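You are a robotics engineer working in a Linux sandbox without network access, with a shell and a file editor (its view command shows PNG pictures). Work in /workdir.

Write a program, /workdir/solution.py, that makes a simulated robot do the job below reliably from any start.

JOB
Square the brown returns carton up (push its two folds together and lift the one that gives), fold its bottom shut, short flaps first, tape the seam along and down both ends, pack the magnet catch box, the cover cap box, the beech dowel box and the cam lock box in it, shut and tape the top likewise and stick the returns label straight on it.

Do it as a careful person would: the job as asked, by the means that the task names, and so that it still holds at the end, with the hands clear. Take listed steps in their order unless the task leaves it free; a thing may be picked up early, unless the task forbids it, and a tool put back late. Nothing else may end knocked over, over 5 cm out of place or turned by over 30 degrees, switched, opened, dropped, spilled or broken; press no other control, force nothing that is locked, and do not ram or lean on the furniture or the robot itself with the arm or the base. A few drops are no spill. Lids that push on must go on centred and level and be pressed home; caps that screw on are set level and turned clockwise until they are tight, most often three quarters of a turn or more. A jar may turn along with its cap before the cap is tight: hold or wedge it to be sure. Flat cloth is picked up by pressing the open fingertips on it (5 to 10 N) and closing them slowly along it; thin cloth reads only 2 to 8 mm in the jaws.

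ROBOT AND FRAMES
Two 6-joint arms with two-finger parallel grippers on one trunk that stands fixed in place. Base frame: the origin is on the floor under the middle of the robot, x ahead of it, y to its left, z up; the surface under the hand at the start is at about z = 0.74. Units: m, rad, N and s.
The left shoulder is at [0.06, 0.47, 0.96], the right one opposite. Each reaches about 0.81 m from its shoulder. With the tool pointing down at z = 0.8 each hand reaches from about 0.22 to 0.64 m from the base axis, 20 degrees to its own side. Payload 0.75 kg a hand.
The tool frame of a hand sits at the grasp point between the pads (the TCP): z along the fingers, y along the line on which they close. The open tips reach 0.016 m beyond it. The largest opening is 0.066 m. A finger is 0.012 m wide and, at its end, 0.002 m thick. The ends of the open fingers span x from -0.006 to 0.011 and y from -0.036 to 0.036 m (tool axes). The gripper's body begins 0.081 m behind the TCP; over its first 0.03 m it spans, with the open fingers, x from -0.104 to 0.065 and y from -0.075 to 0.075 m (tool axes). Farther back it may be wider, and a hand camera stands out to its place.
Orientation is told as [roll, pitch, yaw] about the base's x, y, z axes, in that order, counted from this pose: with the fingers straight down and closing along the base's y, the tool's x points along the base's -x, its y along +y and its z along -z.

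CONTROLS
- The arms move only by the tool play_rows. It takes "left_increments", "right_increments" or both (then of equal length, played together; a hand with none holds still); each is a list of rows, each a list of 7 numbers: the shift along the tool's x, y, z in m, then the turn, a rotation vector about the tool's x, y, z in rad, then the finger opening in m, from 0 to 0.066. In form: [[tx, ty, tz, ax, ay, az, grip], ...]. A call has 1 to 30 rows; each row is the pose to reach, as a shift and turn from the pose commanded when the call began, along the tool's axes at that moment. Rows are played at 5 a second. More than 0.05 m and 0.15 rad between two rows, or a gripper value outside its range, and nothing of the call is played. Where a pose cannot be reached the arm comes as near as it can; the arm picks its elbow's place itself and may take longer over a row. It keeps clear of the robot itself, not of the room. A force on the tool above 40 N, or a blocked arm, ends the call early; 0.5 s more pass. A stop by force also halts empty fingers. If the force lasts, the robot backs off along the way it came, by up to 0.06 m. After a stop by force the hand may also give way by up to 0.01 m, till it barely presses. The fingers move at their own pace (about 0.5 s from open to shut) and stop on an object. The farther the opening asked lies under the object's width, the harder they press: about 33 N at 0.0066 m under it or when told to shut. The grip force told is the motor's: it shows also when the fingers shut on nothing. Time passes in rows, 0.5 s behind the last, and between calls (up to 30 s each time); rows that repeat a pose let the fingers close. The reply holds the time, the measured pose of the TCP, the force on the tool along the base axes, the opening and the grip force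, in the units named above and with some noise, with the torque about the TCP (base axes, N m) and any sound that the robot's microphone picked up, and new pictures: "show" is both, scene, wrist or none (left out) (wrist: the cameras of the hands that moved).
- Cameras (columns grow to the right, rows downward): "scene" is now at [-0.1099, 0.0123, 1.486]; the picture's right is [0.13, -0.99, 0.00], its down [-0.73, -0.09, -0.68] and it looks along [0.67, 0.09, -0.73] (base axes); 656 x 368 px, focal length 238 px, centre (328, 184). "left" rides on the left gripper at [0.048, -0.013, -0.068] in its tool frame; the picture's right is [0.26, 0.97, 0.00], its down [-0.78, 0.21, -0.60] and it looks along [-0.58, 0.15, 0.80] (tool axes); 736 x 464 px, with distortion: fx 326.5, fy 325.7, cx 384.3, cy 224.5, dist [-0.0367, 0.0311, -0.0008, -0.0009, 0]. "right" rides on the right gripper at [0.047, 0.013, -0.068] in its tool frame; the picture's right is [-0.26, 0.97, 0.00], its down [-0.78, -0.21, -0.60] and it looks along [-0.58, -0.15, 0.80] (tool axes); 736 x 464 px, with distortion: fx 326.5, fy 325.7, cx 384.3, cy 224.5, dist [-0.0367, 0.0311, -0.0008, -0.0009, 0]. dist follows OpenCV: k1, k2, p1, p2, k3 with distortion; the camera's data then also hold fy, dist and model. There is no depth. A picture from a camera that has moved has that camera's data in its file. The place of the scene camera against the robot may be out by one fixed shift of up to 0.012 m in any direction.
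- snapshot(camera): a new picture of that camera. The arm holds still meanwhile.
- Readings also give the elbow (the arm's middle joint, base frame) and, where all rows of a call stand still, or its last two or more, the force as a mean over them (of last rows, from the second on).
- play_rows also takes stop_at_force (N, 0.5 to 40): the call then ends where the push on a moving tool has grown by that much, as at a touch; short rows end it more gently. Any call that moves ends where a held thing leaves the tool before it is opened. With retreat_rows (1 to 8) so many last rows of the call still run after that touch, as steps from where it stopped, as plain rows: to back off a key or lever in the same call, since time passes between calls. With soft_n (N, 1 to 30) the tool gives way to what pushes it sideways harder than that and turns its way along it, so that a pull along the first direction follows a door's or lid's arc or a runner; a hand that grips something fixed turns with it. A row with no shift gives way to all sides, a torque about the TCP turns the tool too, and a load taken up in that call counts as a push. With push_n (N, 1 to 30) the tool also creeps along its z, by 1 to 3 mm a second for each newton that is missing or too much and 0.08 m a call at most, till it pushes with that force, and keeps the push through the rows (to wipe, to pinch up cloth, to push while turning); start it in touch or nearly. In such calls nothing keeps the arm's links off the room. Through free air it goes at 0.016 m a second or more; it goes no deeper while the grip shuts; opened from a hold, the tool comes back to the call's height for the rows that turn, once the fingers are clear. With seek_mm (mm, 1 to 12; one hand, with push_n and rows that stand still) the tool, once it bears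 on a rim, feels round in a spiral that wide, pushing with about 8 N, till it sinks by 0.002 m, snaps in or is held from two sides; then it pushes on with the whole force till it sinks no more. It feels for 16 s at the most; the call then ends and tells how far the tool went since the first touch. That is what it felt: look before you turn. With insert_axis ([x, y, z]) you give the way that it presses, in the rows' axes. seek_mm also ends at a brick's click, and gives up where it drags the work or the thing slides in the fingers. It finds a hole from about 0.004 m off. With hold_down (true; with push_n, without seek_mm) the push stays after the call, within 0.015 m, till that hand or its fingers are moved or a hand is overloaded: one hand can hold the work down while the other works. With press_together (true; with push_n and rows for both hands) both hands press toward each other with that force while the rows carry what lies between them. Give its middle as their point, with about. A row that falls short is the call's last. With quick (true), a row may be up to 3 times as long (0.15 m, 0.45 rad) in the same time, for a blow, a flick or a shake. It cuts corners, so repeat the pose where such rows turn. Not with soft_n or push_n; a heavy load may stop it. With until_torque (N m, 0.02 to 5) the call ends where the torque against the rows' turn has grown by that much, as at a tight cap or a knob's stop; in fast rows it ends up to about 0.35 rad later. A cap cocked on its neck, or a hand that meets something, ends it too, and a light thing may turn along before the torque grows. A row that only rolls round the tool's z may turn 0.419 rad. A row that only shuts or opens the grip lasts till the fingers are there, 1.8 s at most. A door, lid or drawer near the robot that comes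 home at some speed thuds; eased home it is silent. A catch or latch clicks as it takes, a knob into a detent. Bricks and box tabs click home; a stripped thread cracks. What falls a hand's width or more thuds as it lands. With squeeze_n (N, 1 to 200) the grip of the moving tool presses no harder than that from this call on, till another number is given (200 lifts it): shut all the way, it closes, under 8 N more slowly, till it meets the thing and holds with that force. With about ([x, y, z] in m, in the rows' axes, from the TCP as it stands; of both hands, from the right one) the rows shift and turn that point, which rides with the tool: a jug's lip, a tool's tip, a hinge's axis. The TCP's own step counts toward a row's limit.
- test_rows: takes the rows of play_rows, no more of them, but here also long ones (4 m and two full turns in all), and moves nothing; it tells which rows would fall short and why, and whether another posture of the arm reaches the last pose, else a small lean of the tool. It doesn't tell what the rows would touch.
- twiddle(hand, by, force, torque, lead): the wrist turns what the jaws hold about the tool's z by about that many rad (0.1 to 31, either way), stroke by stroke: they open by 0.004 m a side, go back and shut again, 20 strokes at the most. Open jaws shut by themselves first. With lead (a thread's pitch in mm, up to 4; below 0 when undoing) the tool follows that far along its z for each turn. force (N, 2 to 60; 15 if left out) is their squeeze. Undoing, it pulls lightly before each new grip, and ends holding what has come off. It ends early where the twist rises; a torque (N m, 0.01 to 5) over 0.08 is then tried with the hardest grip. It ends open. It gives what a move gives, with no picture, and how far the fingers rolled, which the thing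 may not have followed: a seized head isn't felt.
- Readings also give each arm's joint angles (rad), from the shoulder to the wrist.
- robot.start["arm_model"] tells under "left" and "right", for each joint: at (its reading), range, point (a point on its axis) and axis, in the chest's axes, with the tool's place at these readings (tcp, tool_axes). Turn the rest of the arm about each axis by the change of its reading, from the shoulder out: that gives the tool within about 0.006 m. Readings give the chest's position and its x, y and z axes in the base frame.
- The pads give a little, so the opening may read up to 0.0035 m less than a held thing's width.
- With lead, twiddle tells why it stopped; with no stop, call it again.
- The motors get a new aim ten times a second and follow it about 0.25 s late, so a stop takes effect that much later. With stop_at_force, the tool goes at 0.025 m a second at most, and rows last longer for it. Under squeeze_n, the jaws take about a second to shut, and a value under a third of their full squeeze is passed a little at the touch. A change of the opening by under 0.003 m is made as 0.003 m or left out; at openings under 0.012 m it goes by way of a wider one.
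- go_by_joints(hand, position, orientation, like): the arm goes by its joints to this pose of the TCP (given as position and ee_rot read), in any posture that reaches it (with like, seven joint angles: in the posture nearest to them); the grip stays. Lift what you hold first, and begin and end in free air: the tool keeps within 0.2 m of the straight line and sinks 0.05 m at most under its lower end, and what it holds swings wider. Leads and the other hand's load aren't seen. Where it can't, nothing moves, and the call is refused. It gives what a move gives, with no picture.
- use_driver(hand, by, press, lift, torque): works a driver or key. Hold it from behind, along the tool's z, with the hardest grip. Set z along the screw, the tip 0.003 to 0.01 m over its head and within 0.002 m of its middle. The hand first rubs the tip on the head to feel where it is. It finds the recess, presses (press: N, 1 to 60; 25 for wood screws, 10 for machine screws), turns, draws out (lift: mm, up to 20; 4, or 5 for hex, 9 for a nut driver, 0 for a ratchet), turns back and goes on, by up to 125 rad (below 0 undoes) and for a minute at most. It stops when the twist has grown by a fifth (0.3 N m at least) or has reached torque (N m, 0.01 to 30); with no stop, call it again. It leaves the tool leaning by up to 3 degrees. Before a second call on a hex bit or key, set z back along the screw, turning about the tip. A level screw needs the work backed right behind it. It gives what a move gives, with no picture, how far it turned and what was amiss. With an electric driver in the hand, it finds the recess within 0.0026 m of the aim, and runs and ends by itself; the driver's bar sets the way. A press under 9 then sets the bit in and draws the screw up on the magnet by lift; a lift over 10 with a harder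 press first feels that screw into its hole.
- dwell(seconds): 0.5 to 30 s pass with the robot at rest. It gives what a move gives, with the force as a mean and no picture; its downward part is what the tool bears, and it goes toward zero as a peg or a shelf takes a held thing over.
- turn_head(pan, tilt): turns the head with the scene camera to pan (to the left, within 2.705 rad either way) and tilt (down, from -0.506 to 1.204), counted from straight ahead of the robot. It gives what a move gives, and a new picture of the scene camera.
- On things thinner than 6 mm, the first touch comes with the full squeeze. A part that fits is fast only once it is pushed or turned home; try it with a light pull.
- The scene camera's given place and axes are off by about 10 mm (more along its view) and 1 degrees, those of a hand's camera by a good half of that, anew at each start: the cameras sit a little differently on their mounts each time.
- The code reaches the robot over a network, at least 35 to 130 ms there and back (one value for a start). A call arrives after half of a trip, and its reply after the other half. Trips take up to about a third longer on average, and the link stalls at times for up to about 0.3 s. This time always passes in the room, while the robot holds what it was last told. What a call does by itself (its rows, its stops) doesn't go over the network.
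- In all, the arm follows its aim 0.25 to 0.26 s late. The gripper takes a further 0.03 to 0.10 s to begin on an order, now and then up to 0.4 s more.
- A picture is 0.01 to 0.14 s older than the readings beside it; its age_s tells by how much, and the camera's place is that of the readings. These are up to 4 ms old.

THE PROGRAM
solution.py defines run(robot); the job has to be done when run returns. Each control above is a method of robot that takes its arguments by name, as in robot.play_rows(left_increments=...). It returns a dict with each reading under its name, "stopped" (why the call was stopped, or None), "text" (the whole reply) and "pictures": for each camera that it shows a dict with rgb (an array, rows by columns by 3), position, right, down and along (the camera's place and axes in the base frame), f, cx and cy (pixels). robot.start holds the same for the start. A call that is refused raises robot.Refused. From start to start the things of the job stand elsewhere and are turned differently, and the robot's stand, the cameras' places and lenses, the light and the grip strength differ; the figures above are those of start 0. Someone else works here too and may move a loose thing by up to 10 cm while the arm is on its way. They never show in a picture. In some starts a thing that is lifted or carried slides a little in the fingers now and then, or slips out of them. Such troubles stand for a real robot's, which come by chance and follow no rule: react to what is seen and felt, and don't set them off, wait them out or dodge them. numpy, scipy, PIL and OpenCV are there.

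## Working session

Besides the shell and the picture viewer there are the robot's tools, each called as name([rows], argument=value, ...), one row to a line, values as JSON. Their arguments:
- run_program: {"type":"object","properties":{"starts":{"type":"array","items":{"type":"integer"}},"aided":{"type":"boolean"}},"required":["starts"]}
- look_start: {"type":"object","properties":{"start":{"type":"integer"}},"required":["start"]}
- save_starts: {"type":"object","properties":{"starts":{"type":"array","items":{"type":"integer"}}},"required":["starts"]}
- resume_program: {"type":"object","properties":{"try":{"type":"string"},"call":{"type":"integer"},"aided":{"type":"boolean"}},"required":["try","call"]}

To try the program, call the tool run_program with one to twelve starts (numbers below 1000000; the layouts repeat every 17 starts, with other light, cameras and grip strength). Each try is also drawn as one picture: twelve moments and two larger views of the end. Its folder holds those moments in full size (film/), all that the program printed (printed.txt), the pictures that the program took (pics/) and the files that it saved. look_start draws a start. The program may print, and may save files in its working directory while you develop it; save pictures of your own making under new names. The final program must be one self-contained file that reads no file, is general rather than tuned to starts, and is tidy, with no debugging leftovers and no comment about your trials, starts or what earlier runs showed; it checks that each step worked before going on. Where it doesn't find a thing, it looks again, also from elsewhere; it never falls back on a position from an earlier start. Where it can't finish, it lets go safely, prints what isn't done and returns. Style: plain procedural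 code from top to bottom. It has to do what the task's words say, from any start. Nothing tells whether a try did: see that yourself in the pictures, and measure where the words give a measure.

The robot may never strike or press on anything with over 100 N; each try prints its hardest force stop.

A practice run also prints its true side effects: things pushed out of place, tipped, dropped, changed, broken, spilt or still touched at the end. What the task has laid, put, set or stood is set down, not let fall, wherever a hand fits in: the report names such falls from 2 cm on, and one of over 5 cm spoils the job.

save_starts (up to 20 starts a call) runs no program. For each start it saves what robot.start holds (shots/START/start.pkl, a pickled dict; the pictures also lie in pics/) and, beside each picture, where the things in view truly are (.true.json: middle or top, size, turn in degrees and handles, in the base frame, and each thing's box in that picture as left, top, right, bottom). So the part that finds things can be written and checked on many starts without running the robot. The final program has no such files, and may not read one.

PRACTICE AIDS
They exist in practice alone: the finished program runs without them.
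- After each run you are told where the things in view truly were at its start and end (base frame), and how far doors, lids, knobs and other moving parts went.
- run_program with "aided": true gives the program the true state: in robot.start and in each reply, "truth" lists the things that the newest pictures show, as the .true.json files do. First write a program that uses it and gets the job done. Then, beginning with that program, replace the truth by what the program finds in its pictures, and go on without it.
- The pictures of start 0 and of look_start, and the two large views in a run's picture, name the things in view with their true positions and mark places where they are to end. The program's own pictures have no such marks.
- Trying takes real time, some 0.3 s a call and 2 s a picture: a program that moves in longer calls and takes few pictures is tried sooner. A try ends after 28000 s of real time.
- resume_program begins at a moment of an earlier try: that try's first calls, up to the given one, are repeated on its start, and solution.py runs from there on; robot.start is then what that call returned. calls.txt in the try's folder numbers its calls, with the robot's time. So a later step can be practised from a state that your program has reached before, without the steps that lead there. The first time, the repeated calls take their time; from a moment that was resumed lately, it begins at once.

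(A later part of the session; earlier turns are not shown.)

```bash
cd /workdir && cat src/b_see.py src/c_room.py
```

```text
# ---------------------------------------------------------------- pictures

def camera_pose(picture):
    left, _, right = np.linalg.svd(np.column_stack([picture["right"], picture["down"], picture["along"]]))
    return pose(picture["position"], left @ right)


def view_of(picture, camera):
    lens = np.array([[picture["f"], 0, picture["cx"]], [0, picture.get("fy", picture["f"]), picture["cy"]], [0, 0, 1.0]])
    return SimpleNamespace(rgb=np.asarray(picture["rgb"], np.float32), camera=camera, lens=lens,
                           distortion=np.array(picture.get("dist", np.zeros(5)), float))


def eye_in_tool(arm, error=None):
    return arm.mount @ nudge((arm.error if error is None else error)[9:])


def look(arm=None):
    """A new picture of the arm's hand camera, or of the scene camera."""
    name = arm.name if arm else "scene"
    picture = JOB.robot.snapshot(camera=name)["pictures"][name]
    if arm is None:
        view = view_of(picture, camera_pose(picture) @ JOB.head_error)
    else:
        read = postures_as_read(arm, camera_pose(picture) @ inverse(arm.mount))
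        view = view_of(picture, tool_at(arm, read) @ eye_in_tool(arm))
        view.q = read
    keep(view, name)  #D
    return view


def postures_as_read(arm, T):
    """The readings at which the motors tell pose T."""
    return posture_near(arm, pose(arm.error[6:9]) @ T, arm.q - arm.error[:6]) + arm.error[:6]


def project(view, points, camera=None):
    seen = put(inverse(view.camera if camera is None else camera), points)
    x, y = (seen[..., k] / np.maximum(seen[..., 2], 0.01) for k in (0, 1))
    k1, k2, p1, p2 = view.distortion[:4]
    r = np.minimum(x * x + y * y, 4.0)
    bulge = 1 + k1 * r + k2 * r * r
    flat = np.stack([x * bulge + 2 * p1 * x * y + p2 * (r + 2 * x * x), y * bulge + p1 * (r + 2 * y * y) + 2 * p2 * x * y], -1)
    return flat * np.diag(view.lens)[:2] + view.lens[:2, 2]


def sample(image, pixels):
    """The image's values at the pixels, not a number outside it."""
    return map_coordinates(image, [pixels[..., 1], pixels[..., 0]], order=1, cval=np.nan)


def from_above(view, image, centre, half, height, step):
    """The image as seen from above on a level plane: rows run along x and columns along y. Also gives the places."""
    along = [centre[k] + np.arange(-half[k], half[k] + step / 2, step) for k in (0, 1)]
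    places = np.stack([*np.meshgrid(*along, indexing="ij"), np.full((len(along[0]), len(along[1])), height)], -1)
    return sample(image, project(view, places)).astype(np.float32), places


def aiming(arm, eye, target, heading):
    """The tool's pose at which its camera looks from the eye at the target, with the picture's top toward a heading."""
    along = unit(np.subtract(target, eye))
    right = unit(np.cross(along, spin(Z, heading)[:3, 0]))
    return pose(eye, np.column_stack([right, np.cross(along, right), along])) @ inverse(eye_in_tool(arm))


def warmth(view):
    """Red less blue: high on card, negative on the blue table, near zero on the grey robot."""
    smooth = cv2.GaussianBlur(view.rgb, (0, 0), 0.7)
    return smooth[..., 0] - smooth[..., 2]


def hue(view):
    """The same as a ratio, which shade does not change: about 1 on card and 0 on the table."""
    smooth = cv2.GaussianBlur(view.rgb, (0, 0), 0.7)
    ratio = np.log((smooth[..., 0] + 12) / (smooth[..., 2] + 12))
    blue = ratio[(ratio < -0.12) & (smooth[..., 2] > 50)]
    return (ratio - (np.median(blue) if blue.size > 500 else -0.35)) / 0.95


def whiteness(view):
    return cv2.GaussianBlur(view.rgb, (0, 0), 0.7).min(axis=-1)


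def outline(segments, spacing):
    """Points along the segments, and a point a little farther on for each."""
    points, ahead = [], []
    for start, end in np.asarray(segments, float):
        run = np.linspace(start, end, max(2, int(np.linalg.norm(end - start) / spacing)))
        points.append(run)
        ahead.append(run + 0.001 * unit(end - start))
    return np.concatenate(points), np.concatenate(ahead)


def normals_at(pixels, pixels_ahead):
    """Outward normals of an outline that runs anticlockwise as the camera sees it."""
    tangent = pixels_ahead - pixels
    tangent /= np.linalg.norm(tangent, axis=1, keepdims=True) + 1e-9
    return np.column_stack([-tangent[:, 1], tangent[:, 0]])


# ---------------------------------------------------------------- the flat carton, and calibration on it

# The flat carton's frame lies under the middle of its lower long wall, with x along the folds and y to the left.
FLAT_MIDDLE = vec(0.0, -0.075, 0.012)
FLAT_EDGES = [((-0.1265, -0.050, 0.014), (-0.1265, -0.250, 0.014)), ((0.1265, -0.250, 0.014), (0.1265, -0.050, 0.014)),
              ((-0.1253, 0.100, 0.0077), (-0.1253, -0.040, 0.0126)), ((0.1253, -0.040, 0.0126), (0.1253, 0.100, 0.0077)),
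              ((0.120, 0.1025, 0.0076), (0.055, 0.1025, 0.0076)), ((-0.055, 0.1025, 0.0076), (-0.120, 0.1025, 0.0076)),
              ((-0.120, -0.2524, 0.013), (-0.055, -0.2524, 0.013)), ((0.055, -0.2524, 0.013), (0.120, -0.2524, 0.013))]


def spot_flat_carton(view):
    """The flat carton's pose to a few millimetres, or None."""
    step = 0.004
    tone, places = from_above(view, hue(view), (0.44, -0.08), (0.34, 0.46), TABLE + 0.01, step)
    vote = np.nan_to_num((tone > 0.7) * 1.0 - (tone < 0.25)).astype(np.float32)
    grid = np.stack(np.meshgrid(*[np.arange(-60, 61) * step] * 2, indexing="ij"), -1)
    best = (0.0, None)
    for yaw in range(-60, 61, 2):
        beyond = np.max(np.abs(grid @ spin(Z, yaw)[:2, :2]) - (0.126, 0.178), axis=-1)
        inner, rim = (beyond < 0) & (beyond > -0.03), (beyond > 0) & (beyond < 0.012)
        kernel = 0.3 * (beyond < 0) / np.sum(beyond < 0) + 0.3 * inner / inner.sum() - 0.4 * rim / rim.sum()
        score = cv2.filter2D(vote, -1, kernel.astype(np.float32), borderType=cv2.BORDER_CONSTANT)
        if score.max() > best[0]:
            x, y, _ = places[np.unravel_index(score.argmax(), score.shape)]
            best = (score.max(), on_table(x, y, yaw) @ shift(y=-FLAT_MIDDLE[1]))
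    log("flat score", round(float(best[0]), 2))  #D
    return best[1] if best[0] > 0.6 else None


def card_edges(view, pixels, normals, reach, gap):
    """For each pixel the nearest way along its normal to where lit card ends and, within the gap, the table begins."""
    ways = np.arange(-reach - 3, reach + gap, 0.5)
    rays = pixels[:, None] + normals[:, None] * ways[:, None]
    warm, tone = sample(view.warmth, rays), sample(view.hue, rays)
    inside, count = 6, len(ways) - 6 - int(2 * gap)
    level = 0.45 * warm[:, :count]
    here, beyond = warm[:, inside:inside + count], warm[:, inside + 1:inside + 1 + count]
    table = np.lib.stride_tricks.sliding_window_view(tone < 0.25, int(2 * gap), axis=1).any(-1)[:, inside:inside + count]
    crossing = (here > level) & (beyond <= level) & (tone[:, :count] > 0.7) & (level > 12) & table
    with np.errstate(divide="ignore", invalid="ignore"):
        found = np.where(crossing, ways[inside:inside + count] + 0.5 * (here - level) / (here - beyond), np.inf)
    return found[np.arange(len(found)), np.abs(found).argmin(axis=1)]


def sight_flat_carton(view, flat, reach):
    """Fits the flat carton's outline. Gives the camera's pose in the carton's frame and its weights, or None."""
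    view.warmth, view.hue = warmth(view), hue(view)
    points, ahead = outline(FLAT_EDGES, 0.005)
    camera = inverse(flat) @ view.camera
    gap = max(4.0, 0.012 * view.lens[0, 0] / np.linalg.norm(camera[:3, 3] - FLAT_MIDDLE))
    for search in (reach, reach, reach / 2, reach / 4, 5, 3, 3):
        pixels = project(view, points, camera)
        normals = normals_at(pixels, project(view, ahead, camera))
        ways = card_edges(view, pixels, normals, search, gap)
        good = np.isfinite(ways)
        if good.sum() < 50:
            return None

        def misfit(twist):
            moved = project(view, points[good], camera @ nudge(twist)) - pixels[good]
            return np.sum(moved * normals[good], axis=1) - ways[good]

        change, weights = solve(misfit, np.repeat((0.03, 0.15), 3), search / 7)
        left_over = np.median(np.abs(misfit(change)))
        camera = camera @ nudge(change)
    log("   sight", good.sum(), left_over.round(2))  #D
    if left_over > 0.5:
        return None
    spread = np.linalg.inv(weights) * 0.6 ** 2 + np.diag(np.repeat((0.0004, 0.0008), 3) ** 2)
    return camera, np.linalg.cholesky(np.linalg.inv(spread)).T


# Ahead, to the arm's own side, above the table, and the heading of the picture's top.
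CALIBRATION_EYES = [(-0.10, 0.16, 0.30, 150), (0.04, 0.22, 0.27, 90), (0.10, 0.10, 0.30, 30), (-0.02, 0.04, 0.36, -20),
                    (-0.14, 0.00, 0.27, -100), (-0.08, 0.14, 0.36, -150), (-0.16, 0.02, 0.28, 170),
                    (0.00, 0.10, 0.28, 110), (-0.06, 0.26, 0.26, -60), (-0.12, 0.20, 0.33, 40)]
ERROR_SIZES = np.r_[np.radians([0.6, 0.3, 0.3, 1.5, 2.0, 1.5]), [0.003] * 3, [0.006] * 3, np.radians([0.5] * 3)]


def fit_errors(sights, head_sight, head, flat):
    """Sets both arms' errors and the scene camera's from the sights. Gives the carton's pose and each sight's misfit."""
    def unpack(x):
        return {"left": x[:15], "right": x[15:30]}, nudge(x[30:36]), flat @ shift(x[36], x[37]) @ nudge((0, 0, 0, 0, 0, x[38]))

    def misfits(x):
        errors, head_error, carton = unpack(x)
        cameras = [tool_at(arm, q, errors[arm.name]) @ eye_in_tool(arm, errors[arm.name]) for arm, q, _ in sights]
        seen = [sight for _, _, sight in sights] + [head_sight]
        return np.array([weights @ twist_of(inverse(carton @ found) @ camera)
                         for camera, (found, weights) in zip(cameras + [head @ head_error], seen)])

    sizes = np.r_[ERROR_SIZES, ERROR_SIZES, [0.01] * 3, [0.015] * 3, 0.1, 0.1, 0.5]
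    x = solve(lambda x: misfits(x).ravel(), sizes, 15.0, rounds=3)[0]
    errors, JOB.head_error, carton = unpack(x)
    for arm in ARMS:
        arm.error = errors[arm.name]
        arm.pose, arm.goal = tool_at(arm, arm.q), tool_at(arm, arm.aim)
    return carton, np.linalg.norm(misfits(x), axis=1)[:-1]


def find_flat_carton():
    """Looks with the scene camera. Gives the view, the carton's pose and the sight of it."""
    for _ in range(3):
        view = look()
        flat = spot_flat_carton(view)
        sight = None if flat is None else sight_flat_carton(view, flat, 8)
        if sight:
            return view, flat, sight
        JOB.robot.dwell(seconds=1.0)
    raise Trouble("the flat carton is not to be seen")


def calibrate():
    """Finds the arms' and cameras' errors from views of the flat carton, and with them the carton's pose."""
    for _ in range(3):
        JOB.head_error = np.eye(4)
        before, flat, head_sight = find_flat_carton()
        middle, sights = put(flat, FLAT_MIDDLE), []
        for arm in ARMS:
            for ahead, aside, up, heading in CALIBRATION_EYES:
                eye = middle + vec(ahead, aside * arm.side, up)
                for _ in range(4):
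                    room, posture = best_posture(arm, [aiming(arm, eye, middle, heading * arm.side)])
                    if room > 0.15:
                        swing(arm, tool_at(arm, posture), posture)
                        view = look(arm)
                        sight = sight_flat_carton(view, flat, 44)
                        sights += [(arm, view.q, sight)] if sight else []
                        break
                    eye[:2] += 0.05 * unit(arm.shoulder[:2] - eye[:2])
            park(arm)
        after = sight_flat_carton(look(), flat, 8)
        if not after or np.linalg.norm(put(inverse(after[0]), FLAT_MIDDLE) - put(inverse(head_sight[0]), FLAT_MIDDLE)) > 0.006:
            continue
        carton, misfit = fit_errors(sights, head_sight, before.camera, flat)
        log("misfit", misfit.round(1))  #D
        sights = [sight for sight, size in zip(sights, misfit) if size < 8]
        if all(sum(sight[0] is arm for sight in sights) >= 5 for arm in ARMS):
            JOB.flat = fit_errors(sights, head_sight, before.camera, flat)[0] if len(sights) < len(misfit) else carton
            return
    raise Trouble("the cameras could not be calibrated on the flat carton")


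def measure_table(view):
    """Notes how far ahead the table begins to show, and where the white instruction card stands on it."""
    def first_row(image, middle, share):
        rows, places = from_above(view, image.astype(np.float32), (middle, 0.0), (0.15, 0.35), TABLE, 0.005)
        return places[np.argmax(np.nan_to_num(rows).mean(axis=1) > share), 0, 0]

    light = whiteness(view)
    JOB.edge = first_row(hue(view) < 0.2, 0.35, 0.2)
    card = np.clip(first_row(light > 0.6 * np.percentile(light, 99), 0.8, 0.22) - 0.04, 0.67, 0.77)
    log("   edge", JOB.edge, "card", card)  #D
    JOB.blocks["card"] = [block(np.eye(4), (card, -0.35, 0.0), (1.1, 0.35, 1.05))]


def begin(robot):
    JOB.robot, JOB.head_error = robot, np.eye(4)
    take(robot.start)
    for arm in ARMS:
        rest_where_it_is(arm)
        arm.mount = inverse(arm.pose) @ camera_pose(robot.start["pictures"][arm.name])
    take(robot.turn_head(pan=0.0, tilt=0.95))
    park(LEFT, RIGHT)
    measure_table(look())


# ---------------------------------------------------------------- room to move

def block(frame, low, high):
    """A box between two corners given in a frame."""
    low, high = np.asarray(low, float), np.asarray(high, float)
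    return inverse(frame @ pose((low + high) / 2)), np.abs(high - low) / 2


def corners(low, high, count=2):
    return np.stack(np.meshgrid(*np.linspace(low, high, count).T, indexing="ij"), -1).reshape(-1, 3)


def distance(points, blocks):
    """From the nearest of the points to the blocks, up to a tenth of a metre; negative inside."""
    low, high, nearest = points.min(axis=0), points.max(axis=0), 0.1
    for frame, half in blocks:
        if np.max(np.abs(put(frame, (low + high) / 2)) - np.abs(frame[:3, :3]) @ (high - low) / 2 - half) < nearest:
            beyond = np.abs(frame[:3, :3] @ points.T + frame[:3, 3:]) - half[:, None]
            nearest = min(nearest, np.min(np.sqrt(np.sum(np.maximum(beyond, 0) ** 2, axis=0)) + np.minimum(beyond.max(axis=0), 0)))
    return nearest


# The rail, the motor, the wrist and the two cameras, in the tool's frame.
HAND_PARTS = [((-0.022, -0.075, -0.105), (0.022, 0.075, -0.081)), ((-0.03, -0.03, -0.14), (0.03, 0.03, -0.105)),
              ((-0.03, -0.03, -0.23), (0.03, 0.03, -0.14)), ((-0.104, -0.025, -0.145), (-0.03, 0.025, -0.105)),
              ((0.03, -0.03, -0.095), (0.065, 0.03, -0.07))]
HAND_POINTS = np.concatenate([corners(low, high, 3) for low, high in HAND_PARTS])
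BONE_PARTS, BONE_GIRTH = np.repeat(np.linspace(0, 1, 7), 6)[:, None], np.tile(0.035 * np.r_[np.eye(3), -np.eye(3)], (7, 1))
PLATFORM = block(np.eye(4), (-1.0, -2.0, 0.0), (0.195, 2.0, 0.81))
FURNITURE = [PLATFORM, block(np.eye(4), (0.0, -2.0, 0.0), (2.0, 2.0, TABLE)), block(np.eye(4), (-1.0, -0.2, 0.0), (-0.04, 0.2, 2.0))]


def finger_points(opening):
    return np.concatenate([corners((-wide, -opening / 2 - thick, z), (wide, opening / 2 + thick, z))[::2]
                           for z, wide, thick in ((TIP, 0.006, 0.002), (-0.02, 0.017, 0.018), (-0.055, 0.027, 0.033))])


def arm_points(arm, q):
    """Points round the hand's body and the forearm, without the fingers."""
    joints, _, T = chain(arm, q + arm.error[:6])
    return np.concatenate([put(T, HAND_POINTS), joints[2] + BONE_PARTS * (joints[3] - joints[2]) + BONE_GIRTH])


def hand_blocks(T):
    return [block(T, low, high) for low, high in HAND_PARTS]


def things(*besides):
    return [each for name, blocks in JOB.blocks.items() if name not in besides for each in blocks]


def obstacles(*besides):
    return FURNITURE + things(*besides)


def room_for(points, poses):
    """How well points of the carton keep clear of other things at all the poses, as a merit."""
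    return distance(np.concatenate([put(T, points) for T in poses]), [PLATFORM] + things("carton")) / 0.015


def merit(arm, poses, blocks, to_beat=-1.0, load=NO_LOAD):
    """How well the arm can pass through the poses, from 1 (with ease) to under 0 (not at all), and its first posture."""
    choices, best = [postures(arm, T) for T in poses], (-math.inf, [None])
    for way in range(2 * all(choices)):
        path = np.array([each[way] for each in choices])
        if np.abs(np.diff(path, axis=0)).max(initial=0) < 1.2:
            ease = min(1.0, (leeway(path) - 0.03) / 0.3, (np.abs(path[:, 4] + arm.error[4]).min() - 0.08) / 0.25)
            best = max(best, (ease, path), key=lambda each: each[0])
    score, path = best
    if score > to_beat:
        score = min(score, (MOST_BURDEN - max(burden(arm, q, load) for q in path[np.argsort(path[:, 1])[-3:]])) / 0.8)
    if score > to_beat:
        points = np.concatenate([arm_points(arm, q) for q in path])
        score = min(score, (distance(points, blocks) - 0.003) / 0.025)
        if score > to_beat and distance(points, [PLATFORM]) < 0.06:
            as_read = np.concatenate([put(chain(arm, q)[2], HAND_POINTS) for q in path])
            score = min(score, (distance(as_read, [PLATFORM]) - 0.02) / 0.02)
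    return score, path[0]


def best_plan(arm, plans, blocks, enough=0.85):
    """The merit, the plan (a list of poses) and the first posture of the best of the plans. Early ones are preferred."""
    best = (-math.inf, None, None)
    for plan in plans:
        to_beat = best[0] + 0.1 * (best[0] > 0)
        score, posture = merit(arm, plan, blocks, max(to_beat, 0))
        if score > to_beat:
            best = (score, plan, posture)
        if best[0] > enough:
            break
    return best


def choose(arm, plans, blocks, what):
    score, plan, posture = best_plan(arm, plans, blocks)
    log("   choose", arm.name, what, round(score, 2), [p is plan for p in plans].index(True) if plan else None)  #D
    if score <= 0:
        raise Trouble(f"the {arm.name} arm finds no way to {what}")
    return plan, posture


def raised(T, height):
    return shift(z=height) @ T


def arm_blocks(arm):
    """Blocks round an arm's hand, its forearm and what it holds."""
    joints, axes, T = chain(arm, arm.q + arm.error[:6])
    along = unit(joints[3] - joints[2])
    forearm = pose(joints[2], np.column_stack([np.cross(axes[2], along), axes[2], along]))
    blocks = hand_blocks(T) + [block(forearm, (-0.035, -0.035, 0), (0.035, 0.035, FOREARM))]
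    return blocks + ([block(T, arm.held.min(axis=0), arm.held.max(axis=0))] if len(arm.held) else [])


def clearance(arm, q, blocks):
    reaching = put(tool_at(arm, q), np.r_[finger_points(max(arm.grip, arm.width)), arm.held])
    return distance(np.r_[arm_points(arm, q), reaching], blocks)


def ways_out(arm, q):
    """A posture, and postures that have the tool higher or farther back."""
    T = tool_at(arm, q)
    inward = unit((arm.shoulder - T[:3, 3]) * (1, 1, 0))
    found = [posture_near(arm, pose(up * Z + back * inward) @ T @ shift(z=-behind), q)
             for up, back, behind in ((0.06, 0, 0), (0, 0, 0.07), (0.13, 0.02, 0), (0.07, 0, 0.07), (0.2, 0.06, 0))]
    found += [q + np.r_[change, 0, 0, 0] for change in ((0, -0.25, 0), (0, -0.5, 0), (0, -0.8, 0), (0, -0.55, 0.25),
                                                        (0.25, -0.45, 0), (-0.25, -0.45, 0), (0, -0.3, -0.4))]
    return [q] + [each for each in found if each is not None and leeway(each) > 0.03]


def route(arm, goal):
    """The shortest list of postures that leads to the goal clear of everything."""
    blocks, start, known = obstacles() + arm_blocks(RIGHT if arm is LEFT else LEFT), arm.q, {}
    ends = [(clearance(arm, q, blocks), q) for q in (start, goal)]

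    def spare(first, last):
        """The least clearance on a leg, beyond what is wanted there. Narrow places are looked at more closely."""
        leg = id(first), id(last)
        path, k = [] if leg in known else joint_path([first, last], 0.025), 0
        while k < len(path):
            room = clearance(arm, path[k], blocks)
            wanted = min(0.03, *(end_room + 0.06 * np.abs(path[k] - end).max() for end_room, end in ends))
            known[leg] = min(known.get(leg, math.inf), room - wanted)
            k += max(1, int(room / 0.017))
        return known[leg]

    outs, ins = ways_out(arm, start), ways_out(arm, goal)
    ways = [[start, first, last, goal] for first in outs for last in ins]
    best = (-math.inf, None)
    for way in sorted(ways, key=lambda way: np.linalg.norm(np.diff(way, axis=0) * (2, 2, 1.5, 1, 1, 0.5), axis=1).sum()):
        least = min(spare(*way[:2]), spare(*way[2:]))
        if least > best[0]:
            best = max(best, (min(least, spare(*way[1:3])), way), key=lambda each: each[0])
        if best[0] > -0.003:
            break
    stops = [q for before, q in zip(best[1], best[1][1:]) if q is not before]
    if len(stops) > 1 or best[0] < -0.003: log("    route", len(stops), round(best[0], 3), np.round([e[0] for e in ends], 3))  #D
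    if best[0] < -0.018:
        raise Trouble(f"the {arm.name} arm finds no free way")
    return stops


def swing(arm, T, posture=None):
    """Goes to a pose through free air."""
    q = best_posture(arm, [T])[1] if posture is None else posture
    if q is None or leeway(q) < 0:
        raise Trouble(f"the {arm.name} arm cannot reach {T[:3, 3].round(3)}")
    follow(arm, route(arm, q))


def parked(arm):
    return fingers((0.27, 0.42 * arm.side, 1.06), -20 * arm.side, 20)


def park(*arms):
    """Takes the arms out of the scene camera's view."""
    for arm in arms:
        if np.linalg.norm(twist_of(inverse(parked(arm)) @ arm.goal)) > 0.02:
            swing(arm, parked(arm))
            go_by_joints(arm, arm.aim)


def best_place(preferred, tests):
    """The merit and the place on the table near a preferred one at which the worst of the tests comes out best."""
    moves = [(x, y, turn) for x in np.arange(-4, 5) * 0.015 for y in np.arange(-7, 8) * 0.02 for turn in range(-21, 22, 7)]
    costs = np.linalg.norm(np.multiply(moves, (5.0, 3.0, 0.018)), axis=1)
    best, tests = (-0.5, -math.inf, None), list(tests)
    for cost, (x, y, turn) in sorted(zip(costs, moves)):
        place, score = shift(x, y) @ preferred @ spin(Z, turn), 0.5
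        if score - cost <= best[0]:
            break
        for test in tests:
            score = min(score, test(place))
            if score <= max(0, best[0] + cost):
                tests.insert(0, tests.pop(tests.index(test)))
                break
        else:
            best = (score - cost, score, place)
    return best[1:]
```

```bash
cd /workdir && cat src/d_find.py src/g_tape.py
```

```text
# ---------------------------------------------------------------- fitting outlines

def drops(image, pixels, normals, reach, least):
    """For each pixel the way along its normal to the best drop of the image within reach, near ones preferred."""
    step = max(0.5, reach / 24)
    ways = np.arange(-reach - 3 * step, reach + 3.5 * step, step)
    profile = sample(image, pixels[:, None] + normals[:, None] * ways[:, None])
    drop = np.nan_to_num(profile[:, :-4] - profile[:, 4:])
    before, here, after, ways = drop[:, :-2], drop[:, 1:-1], drop[:, 2:], ways[3:-3]
    worth = np.where((here >= before) & (here > after) & (here > least), here / (1 + (1.5 * ways / reach) ** 2), 0)
    best = np.arange(len(pixels)), worth.argmax(axis=1)
    peak = 0.5 * (after - before)[best] / np.maximum((2 * here - before - after)[best], 1e-6)
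    return np.where(worth[best] > 0, ways[best[1]] + step * peak, np.nan)


def fit_outline(view, image, outline_at, sizes, reaches, least, sides_at=None):
    """Fits the unknowns of an outline to where the image drops. Gives them and the share of the outline that fits.

    sides_at may tell for each point on which side the outside lies, or with 0 that it does not show.
    """
    x, share = np.zeros(len(sizes)), 0.0
    for reach in reaches:
        points, ahead = outline_at(x)
        sides = sides_at(x) if sides_at else np.ones(len(points))
        pixels = project(view, points)
        normals = normals_at(pixels, project(view, ahead)) * sides[:, None]
        shown = np.flatnonzero((sides != 0) & np.isfinite(sample(image, pixels)))
        ways = drops(image, pixels[shown], normals[shown], reach, least)
        good, ways = shown[np.isfinite(ways)], ways[np.isfinite(ways)]
        if len(good) < 12:
            return x, 0.0

        def misfit(unknowns):
            return np.sum((project(view, outline_at(unknowns)[0][good]) - pixels[good]) * normals[good], axis=1) - ways

        x = solve(misfit, sizes, reach / 5, guess=x)[0]
        share = np.sum(np.abs(misfit(x)) < 0.4 * reach) / len(shown)
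    return x, share


def first_hit(origin, rays, blocks):
    """How far along each ray the first of the blocks lies, in lengths of the ray."""
    nearest = np.full(len(rays), np.inf)
    for frame, half in blocks:
        start, along = put(frame, origin), rays @ frame[:3, :3].T + 1e-12
        ends = (np.stack([-half, half])[:, None] - start) / along
        enter, leave = ends.min(axis=0).max(axis=1), ends.max(axis=0).min(axis=1)
        nearest = np.where((enter < leave) & (leave > 0), np.minimum(nearest, enter), nearest)
    return nearest


def block_edges(blocks, spacing):
    """Points along the edges of the blocks, and a point a little farther on for each."""
    found = [np.array(outline([(corner, corner + 2 * half * axis) for axis in np.eye(3) if half @ axis > spacing
                               for corner in corners(-half, half) if corner @ axis < 0], spacing)) for _, half in blocks]
    return lambda moved: np.concatenate([put(inverse(frame), each) for (frame, _), each in zip(moved, found)], axis=1)


def silhouette_sides(view, points, ahead, blocks, hiding):
    """For points on the edges of blocks, on which side the camera sees past all of them, or 0."""
    eye = view.camera[:3, 3]
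    aside = np.cross(ahead - points, points - eye)
    aside *= 0.0004 / np.linalg.norm(aside, axis=1, keepdims=True)
    left, right = (np.isinf(first_hit(eye, points + way * aside - eye, blocks)) for way in (1, -1))
    return (1.0 * right - left) * (first_hit(eye, points - eye, hiding) > 1)


def robot_blocks():
    """What of the robot may hide things from the scene camera."""
    return [PLATFORM] + [each for arm in ARMS for each in arm_blocks(arm) + [
        block(arm.pose, (-0.02, -arm.width / 2 - 0.02, -0.08), (0.02, arm.width / 2 + 0.02, TIP))]]


def rectangle(low, high, z=0.0):
    ring = [(low[0], low[1], z), (high[0], low[1], z), (high[0], high[1], z), (low[0], high[1], z)]
    return list(zip(ring, ring[1:] + ring[:1]))


def cylinder(middle, radius, half):
    return np.array([middle + put(spin(Z, turn), (radius, 0, z)) for turn in range(0, 360, 15) for z in (-half, half)])


def rounded_box(low, high, radius):
    ball = [radius * unit(way) for way in corners((-1, -1, -1), (1, 1, 1), 4)]
    return np.concatenate([corner + ball for corner in corners(np.add(low, radius), np.subtract(high, radius))])


def silhouette(view, frame, body):
    """The outline, as the camera sees it, of a convex body whose corners are given in a frame."""
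    ring = body[cv2.convexHull(project(view, put(frame, body)).astype(np.float32), clockwise=True, returnPoints=False)[:, 0]]
    return [pair for pair in zip(ring, np.roll(ring, -1, axis=0)) if np.linalg.norm(pair[1] - pair[0]) > 0.001]


def fit_rigid(view, image, frame, segments, sizes, reach, least):
    """Fits the pose of a frame that carries an outline, looking so far for it. Gives the pose and the share that fits."""
    points, ahead = outline(segments, 0.003)
    first = reach * view.lens[0, 0] / np.linalg.norm(put(frame, points.mean(axis=0)) - view.camera[:3, 3])
    x, share = fit_outline(view, image, lambda x: put(frame @ nudge(x), np.array([points, ahead])), np.array(sizes),
                           np.geomspace(max(first, 3), 3, 5), least)
    return frame @ nudge(x), share


def spot(view, parts, centre, half, height, step, yaws, count=1):
    """The scores and poses of the best matches of a level pattern. Each part is an image and a test for its area."""
    tops = [from_above(view, image.astype(np.float32), centre, (half, half), height, step) for image, _ in parts]
    grid, places = np.stack(np.meshgrid(*[np.arange(-60, 61) * step] * 2, indexing="ij"), -1), tops[0][1]
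    scores = []
    for yaw in yaws:
        areas = [inside(*np.moveaxis(grid @ spin(Z, yaw)[:2, :2], -1, 0)).astype(np.float32) for _, inside in parts]
        scores.append(np.prod([np.maximum(cv2.filter2D(np.nan_to_num(top), -1, area / area.sum(), borderType=cv2.BORDER_CONSTANT), 0)
                               for (top, _), area in zip(tops, areas)], axis=0))
    scores, found = np.array(scores), []
    for _ in range(count):
        turn, *place = np.unravel_index(scores.argmax(), scores.shape)
        found.append((scores.max() ** (1 / len(parts)), pose(places[tuple(place)]) @ spin(Z, yaws[turn])))
        scores[:, np.linalg.norm(places - places[tuple(place)], axis=-1) < 0.042] = 0
    return found


def within(half, outer=None):
    """The test for a rectangle about the origin, or for the band between it and a margin outside it."""
    def test(u, v):
        beyond = np.maximum(np.abs(u) - half[0], np.abs(v) - half[1])
        return beyond < 0 if outer is None else (beyond > 0) & (beyond < outer)
    return test


def look_at(arm, target, distance_off, attempt=0):
    """Looks down at a target between the open fingers, from another side at each attempt. Gives the view, or None."""
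    bearing = math.degrees(math.atan2(*(target - arm.shoulder)[1::-1]))
    slants = [(8, 0), (24, 55), (24, -55), (34, 0), (16, 110), (16, -110), (20, 0)]
    views = [[aiming(arm, target - distance_off * (spin(Z, bearing + side) @ spin(Y, 90 - slant))[:3, 0], target, bearing + turn)]
             for slant, side in np.roll(slants, -attempt, axis=0) for turn in (180 + 0.6 * side, 0.6 * side)]
    score, plan, posture = best_plan(arm, views, obstacles(), 0.4)
    if score <= 0:
        return None
    arm.grip = OPEN
    swing(arm, plan[0], posture)
    return look(arm)


def find(arm, what, spot_in, sight_in, middle, last=None):
    """Finds a thing exactly with a hand camera: where the scene camera suggests, where it last was, or anywhere."""
    for attempt in range(3):
        places = [put(rough, middle) for rough in spot_in(look(), (0.42, 0.0), 0.75) + [last] if rough is not None]
        for place in places + [vec(0.45, aside * arm.side, TABLE) for aside in (0.25, 0.55)] * (attempt > 0):
            view = look_at(arm, place, 0.3 + 0.04 * attempt, attempt)
            for rough in spot_in(view, place[:2], 0.25) if view else []:
                thing = sight_in(view, rough)
                if thing is not None:
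                    return thing
        park(arm)
    raise Trouble(f"the {what} is not to be seen")


def close_in(arm, thing, hold, sight, stops):
    """Takes the hand to its hold on a thing by way of stops, at each of which it finds the thing anew.

    The hold and the stops are given in the thing's frame. Gives the thing's pose.
    """
    for stop in stops:
        move(arm, thing @ stop, speed=0.08)
        thing = sight(look(arm), thing)
        if thing is None:
            raise Lost("a thing is no longer where it was seen")
    move(arm, thing @ stops[-1], thing @ hold, speed=0.05)
    settle(arm)
    return thing


def empty_hand(arm):
    arm.point, arm.load, arm.held = np.zeros(3), NO_LOAD, np.zeros((0, 3))


def either(found, otherwise):
    return otherwise if found is None else found


# ---------------------------------------------------------------- taping

# The gun's frame lies amid its roller, with x along the handle toward the nose and y toward the blade and the roll.
ROLLER = 0.012
GUN_PARTS = [((-0.165, -0.012, -0.029), (0.012, 0.118, 0.029)), ((-0.298, 0.022, -0.029), (-0.165, 0.049, 0.02))]
GUN_MASS, GUN_MIDDLE, GUN_HANDLE = 0.24, vec(-0.1, 0.05, 0), vec(-0.182, 0.0354, 0)
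GUN_ROLL = vec(-0.1074, 0.0624, 0)
GUN_BODIES = cylinder(GUN_ROLL, 0.054, 0.027), rounded_box((-0.298, 0.024, -0.019), (-0.165, 0.0468, 0.019), 0.008)
GUN_GRIP = fingers(GUN_HANDLE - 0.008 * Z, 0, -3, 180)
ON_END, ON_TOP, DOWN_END = END + ROLLER, TOP + ROLLER, -0.048

# The roller's place along and above the seam, and how far the nose is swung forward from straight down.
GUN_WAY = [(-0.145, 0.04, 10), (-0.14, DOWN_END, 15), (-ON_END, DOWN_END, 15), (-ON_END, 0, 10), (-0.11, 0.02, 20),
           (-0.045, ON_TOP, 15), (0, ON_TOP, -10), (0.07, ON_TOP, -10), (0.095, ON_TOP, -42), (0.13, ON_TOP, -57),
           (ON_END, DOWN_END, -57), (ON_END, DOWN_END, -30), (0.143, -0.035, -28), (0.143, 0.04, -15)]


def spot_gun(view, centre, half):
    """Likely poses of the gun, to a centimetre, by its red hub and handle and its orange roll."""
    red, green, blue = np.moveaxis(np.log(cv2.GaussianBlur(view.rgb, (0, 0), 0.7) + 12), -1, 0)
    scarlet, orange = (red - green > 0.4) & (green - blue < 0.25), (red - blue > 0.6) & (green - blue > 0.25)
    parts = [(scarlet, lambda u, v: np.hypot(u, v) < 0.028), (orange, lambda u, v: abs(np.hypot(u, v) - 0.046) < 0.006),
             (scarlet, lambda u, v: within((0.055, 0.009))(u + 0.125, v + 0.027))]
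    found = spot(view, parts, centre, half, TABLE + 0.052, 0.004, range(-180, 180, 4), 2)
    log("    gun spot", [round(float(f[0]), 2) for f in found])  #D
    return [raised(roll, -0.023) @ pose(-GUN_ROLL) for score, roll in found if score > 0.68]


def fit_gun(view, gun, sizes, reach):
    """Fits the outlines of the gun's roll and handle. Gives the share that fits, and the gun's pose."""
    image, handle = warmth(view), gun @ pose(GUN_HANDLE)
    for search in (reach, reach / 3):
        segments = [each for body in GUN_BODIES for each in silhouette(view, handle, body - GUN_HANDLE)]
        handle, share = fit_rigid(view, image, handle, segments, sizes, search, 15)
    log("    gun", fmt(twist_of(inverse(gun @ pose(GUN_HANDLE)) @ handle), 1000), "%.2f" % share)  #D
    return share, handle @ pose(-GUN_HANDLE)


def sight_gun(view, gun, least=0.55):
    """The pose of the gun as it lies on the table, or None."""
    share, gun = fit_gun(view, gun, (0.01, 0.01, 0.002, 0.003, 0.003, 0.08), 0.01)
    return gun if share > least else None


def gun_at(x, z, nose, top=None, hold=None):
    """The tool's pose with the roller at a place over the seam, and the gun's nose swung forward from straight down."""
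    top, hold = (rim(), JOB.hold) if top is None else (top, hold)
    return top @ pose((x, 0, z), np.column_stack([-Z, -X, Y])) @ spin(Z, -nose) @ hold


def plan_taping(top, hold=GUN_GRIP):
    way, gun = [gun_at(*each, top, hold) for each in GUN_WAY], inverse(hold)
    score, posture = merit(RIGHT, way, obstacles("carton", "gun"), load=(GUN_MASS, put(gun, GUN_MIDDLE)))
    room = distance(np.concatenate([put(T @ gun, GUN_BODIES[0]) for T in way[:3]]), things("carton", "gun"))
    return min(score, room / 0.01), posture


def plan_end_hold(top):
    """The left hand's open fingers on both long flaps, at the end where the tape stops."""
    return best_plan(LEFT, [[top @ fingers((0.085, 0, z), 180, 6, roll) for z in (0.075, 0.004)]
                            for roll in (180, 170, 190, 162, 198)], obstacles("carton"))


def plan_side_hold(top):
    """The left hand's fingers on the far long flap, out of the gun's way."""
    return best_plan(LEFT, [[top @ fingers((0.05, -0.057, z), heading, 27, 180) for z in (0.045, 0.005)]
                            for heading in (110, 100, 120)], obstacles("carton"))


def hold_down(planned, force):
    score, plan, posture = planned
    if score <= 0:
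        raise Trouble("the left arm finds no way to hold the carton down")
    LEFT.grip = OPEN
    swing(LEFT, plan[0], posture)
    move(LEFT, plan[1], speed=0.04)
    move(LEFT, *[plan[1]] * 3, push=-force * Z)


def let_up():
    move(LEFT, *[LEFT.goal] * 2, push=0 * Z)
    move(LEFT, raised(LEFT.goal, 0.04), speed=0.05)


def plan_gun_grip(gun):
    """The way down to the handle. The wrist cannot roll quite half round, which a slight cant makes up for."""
    grips = [gun @ pose(GUN_HANDLE) @ spin(X, cant) @ spin(Z, twist) @ pose(-GUN_HANDLE) @ GUN_GRIP
             for twist in (0, 2, -2, 4, -4, 8, -8) for cant in (0, 2, -2, 3.5, -3.5)]
    for grip in grips:
        room, posture = best_posture(RIGHT, [raised(grip, z) for z in (0.06, 0.03, 0)])
        if room > 0.04:
            return grip, posture
    raise Trouble("the right arm finds no way to the tape gun's handle")


def carry_gun(hold):
    """Notes the tool's pose in the frame of the gun that it holds."""
    JOB.hold, gun = hold, inverse(hold)
    RIGHT.point, RIGHT.load = gun[:3, 3], (GUN_MASS, put(gun, GUN_MIDDLE))
    RIGHT.held = put(gun, np.concatenate([corners(low, high, 3) for low, high in GUN_PARTS]))


def note_gun(gun):
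    JOB.gun, JOB.blocks["gun"] = gun, [block(gun, low, high) for low, high in GUN_PARTS]


def find_gun():
    note_gun(find(RIGHT, "tape gun", spot_gun, sight_gun, GUN_MIDDLE - 0.04 * X, JOB.gun))


def see_gun_in_hand():
    """Finds how the gun has settled between the fingers. It may slide, pivot, or pry them apart, but hardly twists."""
    view = look(RIGHT)
    tool = view.camera @ inverse(eye_in_tool(RIGHT))
    if not 0.017 < RIGHT.width < 0.028:
        raise Lost("the tape gun is not between the fingers")
    found, handle = [], tool @ inverse(JOB.hold) @ pose(GUN_HANDLE)
    for pivot, pry in [(0, 0)] + [(pivot, pry) for pivot in (0, 7, -7, 14, 21, 28) for pry in (0, 7, -7) if pivot or pry]:
        guess = handle @ spin(Y, pivot) @ spin(Z, pry) @ pose(-GUN_HANDLE)
        found.append(fit_gun(view, guess, (0.004, 0.0006, 0.002, 0.0004, 0.06, 0.04), 0.007))
        if found[0][0] > 0.48:
            break
    share, gun = max(found, key=lambda each: each[0] + 0.04 * (each is found[0]))
    log("   in hand %.2f" % share, len(found), fmt(twist_of(inverse(tool @ inverse(GUN_GRIP) @ pose(GUN_HANDLE)) @ gun @ pose(GUN_HANDLE)), 1000, 0), "w%.1f" % (1000 * RIGHT.width))  #D
    if share > 0.3:
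        carry_gun(inverse(gun) @ tool)


def lift_gun():
    grip, posture = plan_gun_grip(JOB.gun)
    RIGHT.grip, hold = 0.05, inverse(JOB.gun) @ grip
    swing(RIGHT, raised(grip, 0.06), posture)
    JOB.gun = close_in(RIGHT, JOB.gun, hold, lambda view, gun: sight_gun(view, gun, 0.45), [raised(hold, 0.06)])
    set_grip(RIGHT, 0.0, squeeze_n=200)
    del JOB.blocks["gun"]
    carry_gun(GUN_GRIP)
    move(RIGHT, raised(RIGHT.goal, 0.02), speed=0.03)
    move(RIGHT, raised(RIGHT.goal, 0.04), speed=0.08)
    see_gun_in_hand()


def take_gun():
    for _ in range(5):
        try:
            return lift_gun()
        except Lost as why:
            log("   LOST", why)  #D
            empty_hand(RIGHT)
            find_gun()
    raise Trouble("the tape gun cannot be held")


def put_gun_back():
    """Lays the gun down where it was taken from."""
    grip, posture = plan_gun_grip(JOB.gun)
    grip = grip @ inverse(GUN_GRIP) @ JOB.hold
    swing(RIGHT, raised(grip, 0.06), posture_near(RIGHT, raised(grip, 0.06), posture))
    move(RIGHT, raised(grip, 0.03), grip, speed=0.04)
    empty_hand(RIGHT)
    move(RIGHT, grip)
    set_grip(RIGHT, 0.05)
    move(RIGHT, raised(grip, 0.07))
    note_gun(JOB.gun)
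    park(RIGHT)


def heard(sound):
    """Whether the sound has been heard since the last time of asking."""
    was, JOB.heard = sound in JOB.heard, JOB.heard.replace(sound, "")
    return was


def roll_to(x, z, nose, press, ahead, slack):
    """Rolls on to a place, pressing on the carton, and pulling the harder the more the roller trails.

    Gives how far off that place the roller ends.
    """
    tape, top = JOB.tape, rim()
    goal = vec(x, 0, z) + tape.offset
    for _ in range(5):
        push = top[:3, :3] @ (press + tape.pull * ahead + tape.aside * Y)
        move(RIGHT, gun_at(goal[0], goal[2], nose), push=push, speed=0.04)
        off = put(inverse(top) @ RIGHT.pose, RIGHT.point) - goal
        log("  R", fmt(goal - tape.offset, 1000, 0), "off", fmt(off, 1000), "pull %.1f aside %.1f" % (tape.pull, tape.aside), "w%.1f" % (RIGHT.width * 1000), "e5 %.0f" % (1000 * (postures_as_read(RIGHT, RIGHT.sent) - RIGHT.q)[5]), JOB.heard[-10:])  #D
        tape.pull = np.clip(tape.pull - 300 * (off @ ahead), -2, 8)
        tape.aside = np.clip(tape.aside - 250 * off[1], -5, 5)
        if off @ ahead > -slack:
            return off
    raise Trouble("the tape gun is stuck")


def anchor_tape():
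    """Presses the tape's end on the first end wall, and rolls up until the tape is heard to come off the roll."""
    tape = JOB.tape
    for force in (4.5, 5.5, 6.5):
        tape.pull = 0.0
        roll_to(-ON_END - 0.005, DOWN_END, 15, 0 * X, -Z, 0.004)
        tape.pull = 0.0
        heard("rip")
        tape.offset[0] += roll_to(-ON_END, DOWN_END, 15, force * X, Z, 1.0)[0] - 0.002
        tape.pull = 1.0
        for z in (-0.034, -0.018):
            roll_to(-ON_END, z, 14, force * X, Z, 0.008)
        if heard("rip"):
            return
        roll_to(-ON_END - 0.005, -0.018, 15, 0 * X, Z, 1.0)
    raise Trouble("the tape does not stick to the carton")


def tape_onto_top():
    tape = JOB.tape
    roll_to(-ON_END, -0.002, 10, 4 * X, Z, 0.003)
    roll_to(0.002 - ON_END, 0.010, 15, 3.5 * X, Z, 0.003)
    roll_to(0.008 - ON_END, ON_TOP + 0.006, 20, 2.5 * X, Z, 0.002)
    tape.pull, tape.offset = 2.0, tape.offset / 2
    roll_to(-0.095, ON_TOP + 0.008, 20, 0 * Z, X, 0.005)
    tape.offset[2] = roll_to(-0.092, ON_TOP + 0.003, 20, -7 * Z, X, 0.006)[2] + 0.003
    for x in (-0.07, -0.045):
        roll_to(x, ON_TOP, 15, -7 * Z, X, 0.006)


def tape_along_and_down():
    """The roller goes round the second edge without pressing, which would tip the carton."""
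    tape = JOB.tape
    tape.pull = 0.5
    for x in (-0.02, 0.01, 0.04, 0.07):
        roll_to(x, ON_TOP, -10, -6 * Z, X, 0.008)
        if x > 0 and see_carton() > 0.012:
            raise Trouble("the tape gun drags the carton along")
    for x, nose, force in ((0.09, -20, 5), (0.095, -42, 4), (0.103, -48, 3)):
        roll_to(x, ON_TOP, nose, -force * Z, X, 0.008)
    roll_to(0.115, ON_TOP + 0.002, -55, 0 * Z, X, 0.004)
    roll_to(ON_END + 0.009, ON_TOP, -57, 0 * Z, X, 0.004)
    tape.pull, tape.offset = 0.3, np.zeros(3)
    roll_to(ON_END + 0.009, 0.0, -57, 0 * Z, -Z, 0.004)
    roll_to(ON_END + 0.007, -0.012, -57, 0 * Z, -Z, 0.004)
    for z in (-0.014, -0.03, DOWN_END):
        roll_to(ON_END, z, -57, -2.5 * X, -Z, 0.006)


def cut_tape():
    """Swings the blade into the tape."""
    heard("snap")
    for nose in (-50, -44, -38, -32, -26, -20):
        roll_to(ON_END, DOWN_END, nose, -2 * X, -Z, 0.02)
        if heard("snap"):
            for stop in np.r_[np.linspace((ON_END + 0.02, DOWN_END, nose), GUN_WAY[-2], 3), np.linspace(*GUN_WAY[-2:], 4)[1:]]:
                move(RIGHT, gun_at(*stop), push=0 * Z, speed=0.06)
            return
    raise Trouble("the tape is not cut")


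def tape_seam():
    """Holds the long flaps shut, and runs the tape up one end, along the seam and down the other end."""
    take_gun()
    hold_down(plan_end_hold(rim()), 10)
    upper_flaps()[:] = 90
    see_carton()
    score, posture = plan_taping(rim(), JOB.hold)
    log("   taping", round(score, 2))  #D
    if score <= 0:
        raise Trouble("the right arm finds no way along the seam")
    swing(RIGHT, gun_at(*GUN_WAY[0]), posture)
    see_gun_in_hand()
    move(RIGHT, gun_at(*GUN_WAY[0]), gun_at(*GUN_WAY[1]), speed=0.06)
    JOB.tape = SimpleNamespace(offset=np.zeros(3), pull=0.0, aside=0.0)
    anchor_tape()
    tape_onto_top()
    peek("top")  #D
    let_up()
    move(LEFT, shift(0.04, 0.1, 0.05) @ LEFT.goal)
    hold_down(plan_side_hold(rim()), 14)
    tape_along_and_down()
    peek("b")  #D
    cut_tape()
    let_up()
    park(LEFT)
    put_gun_back()
    see_carton()
```

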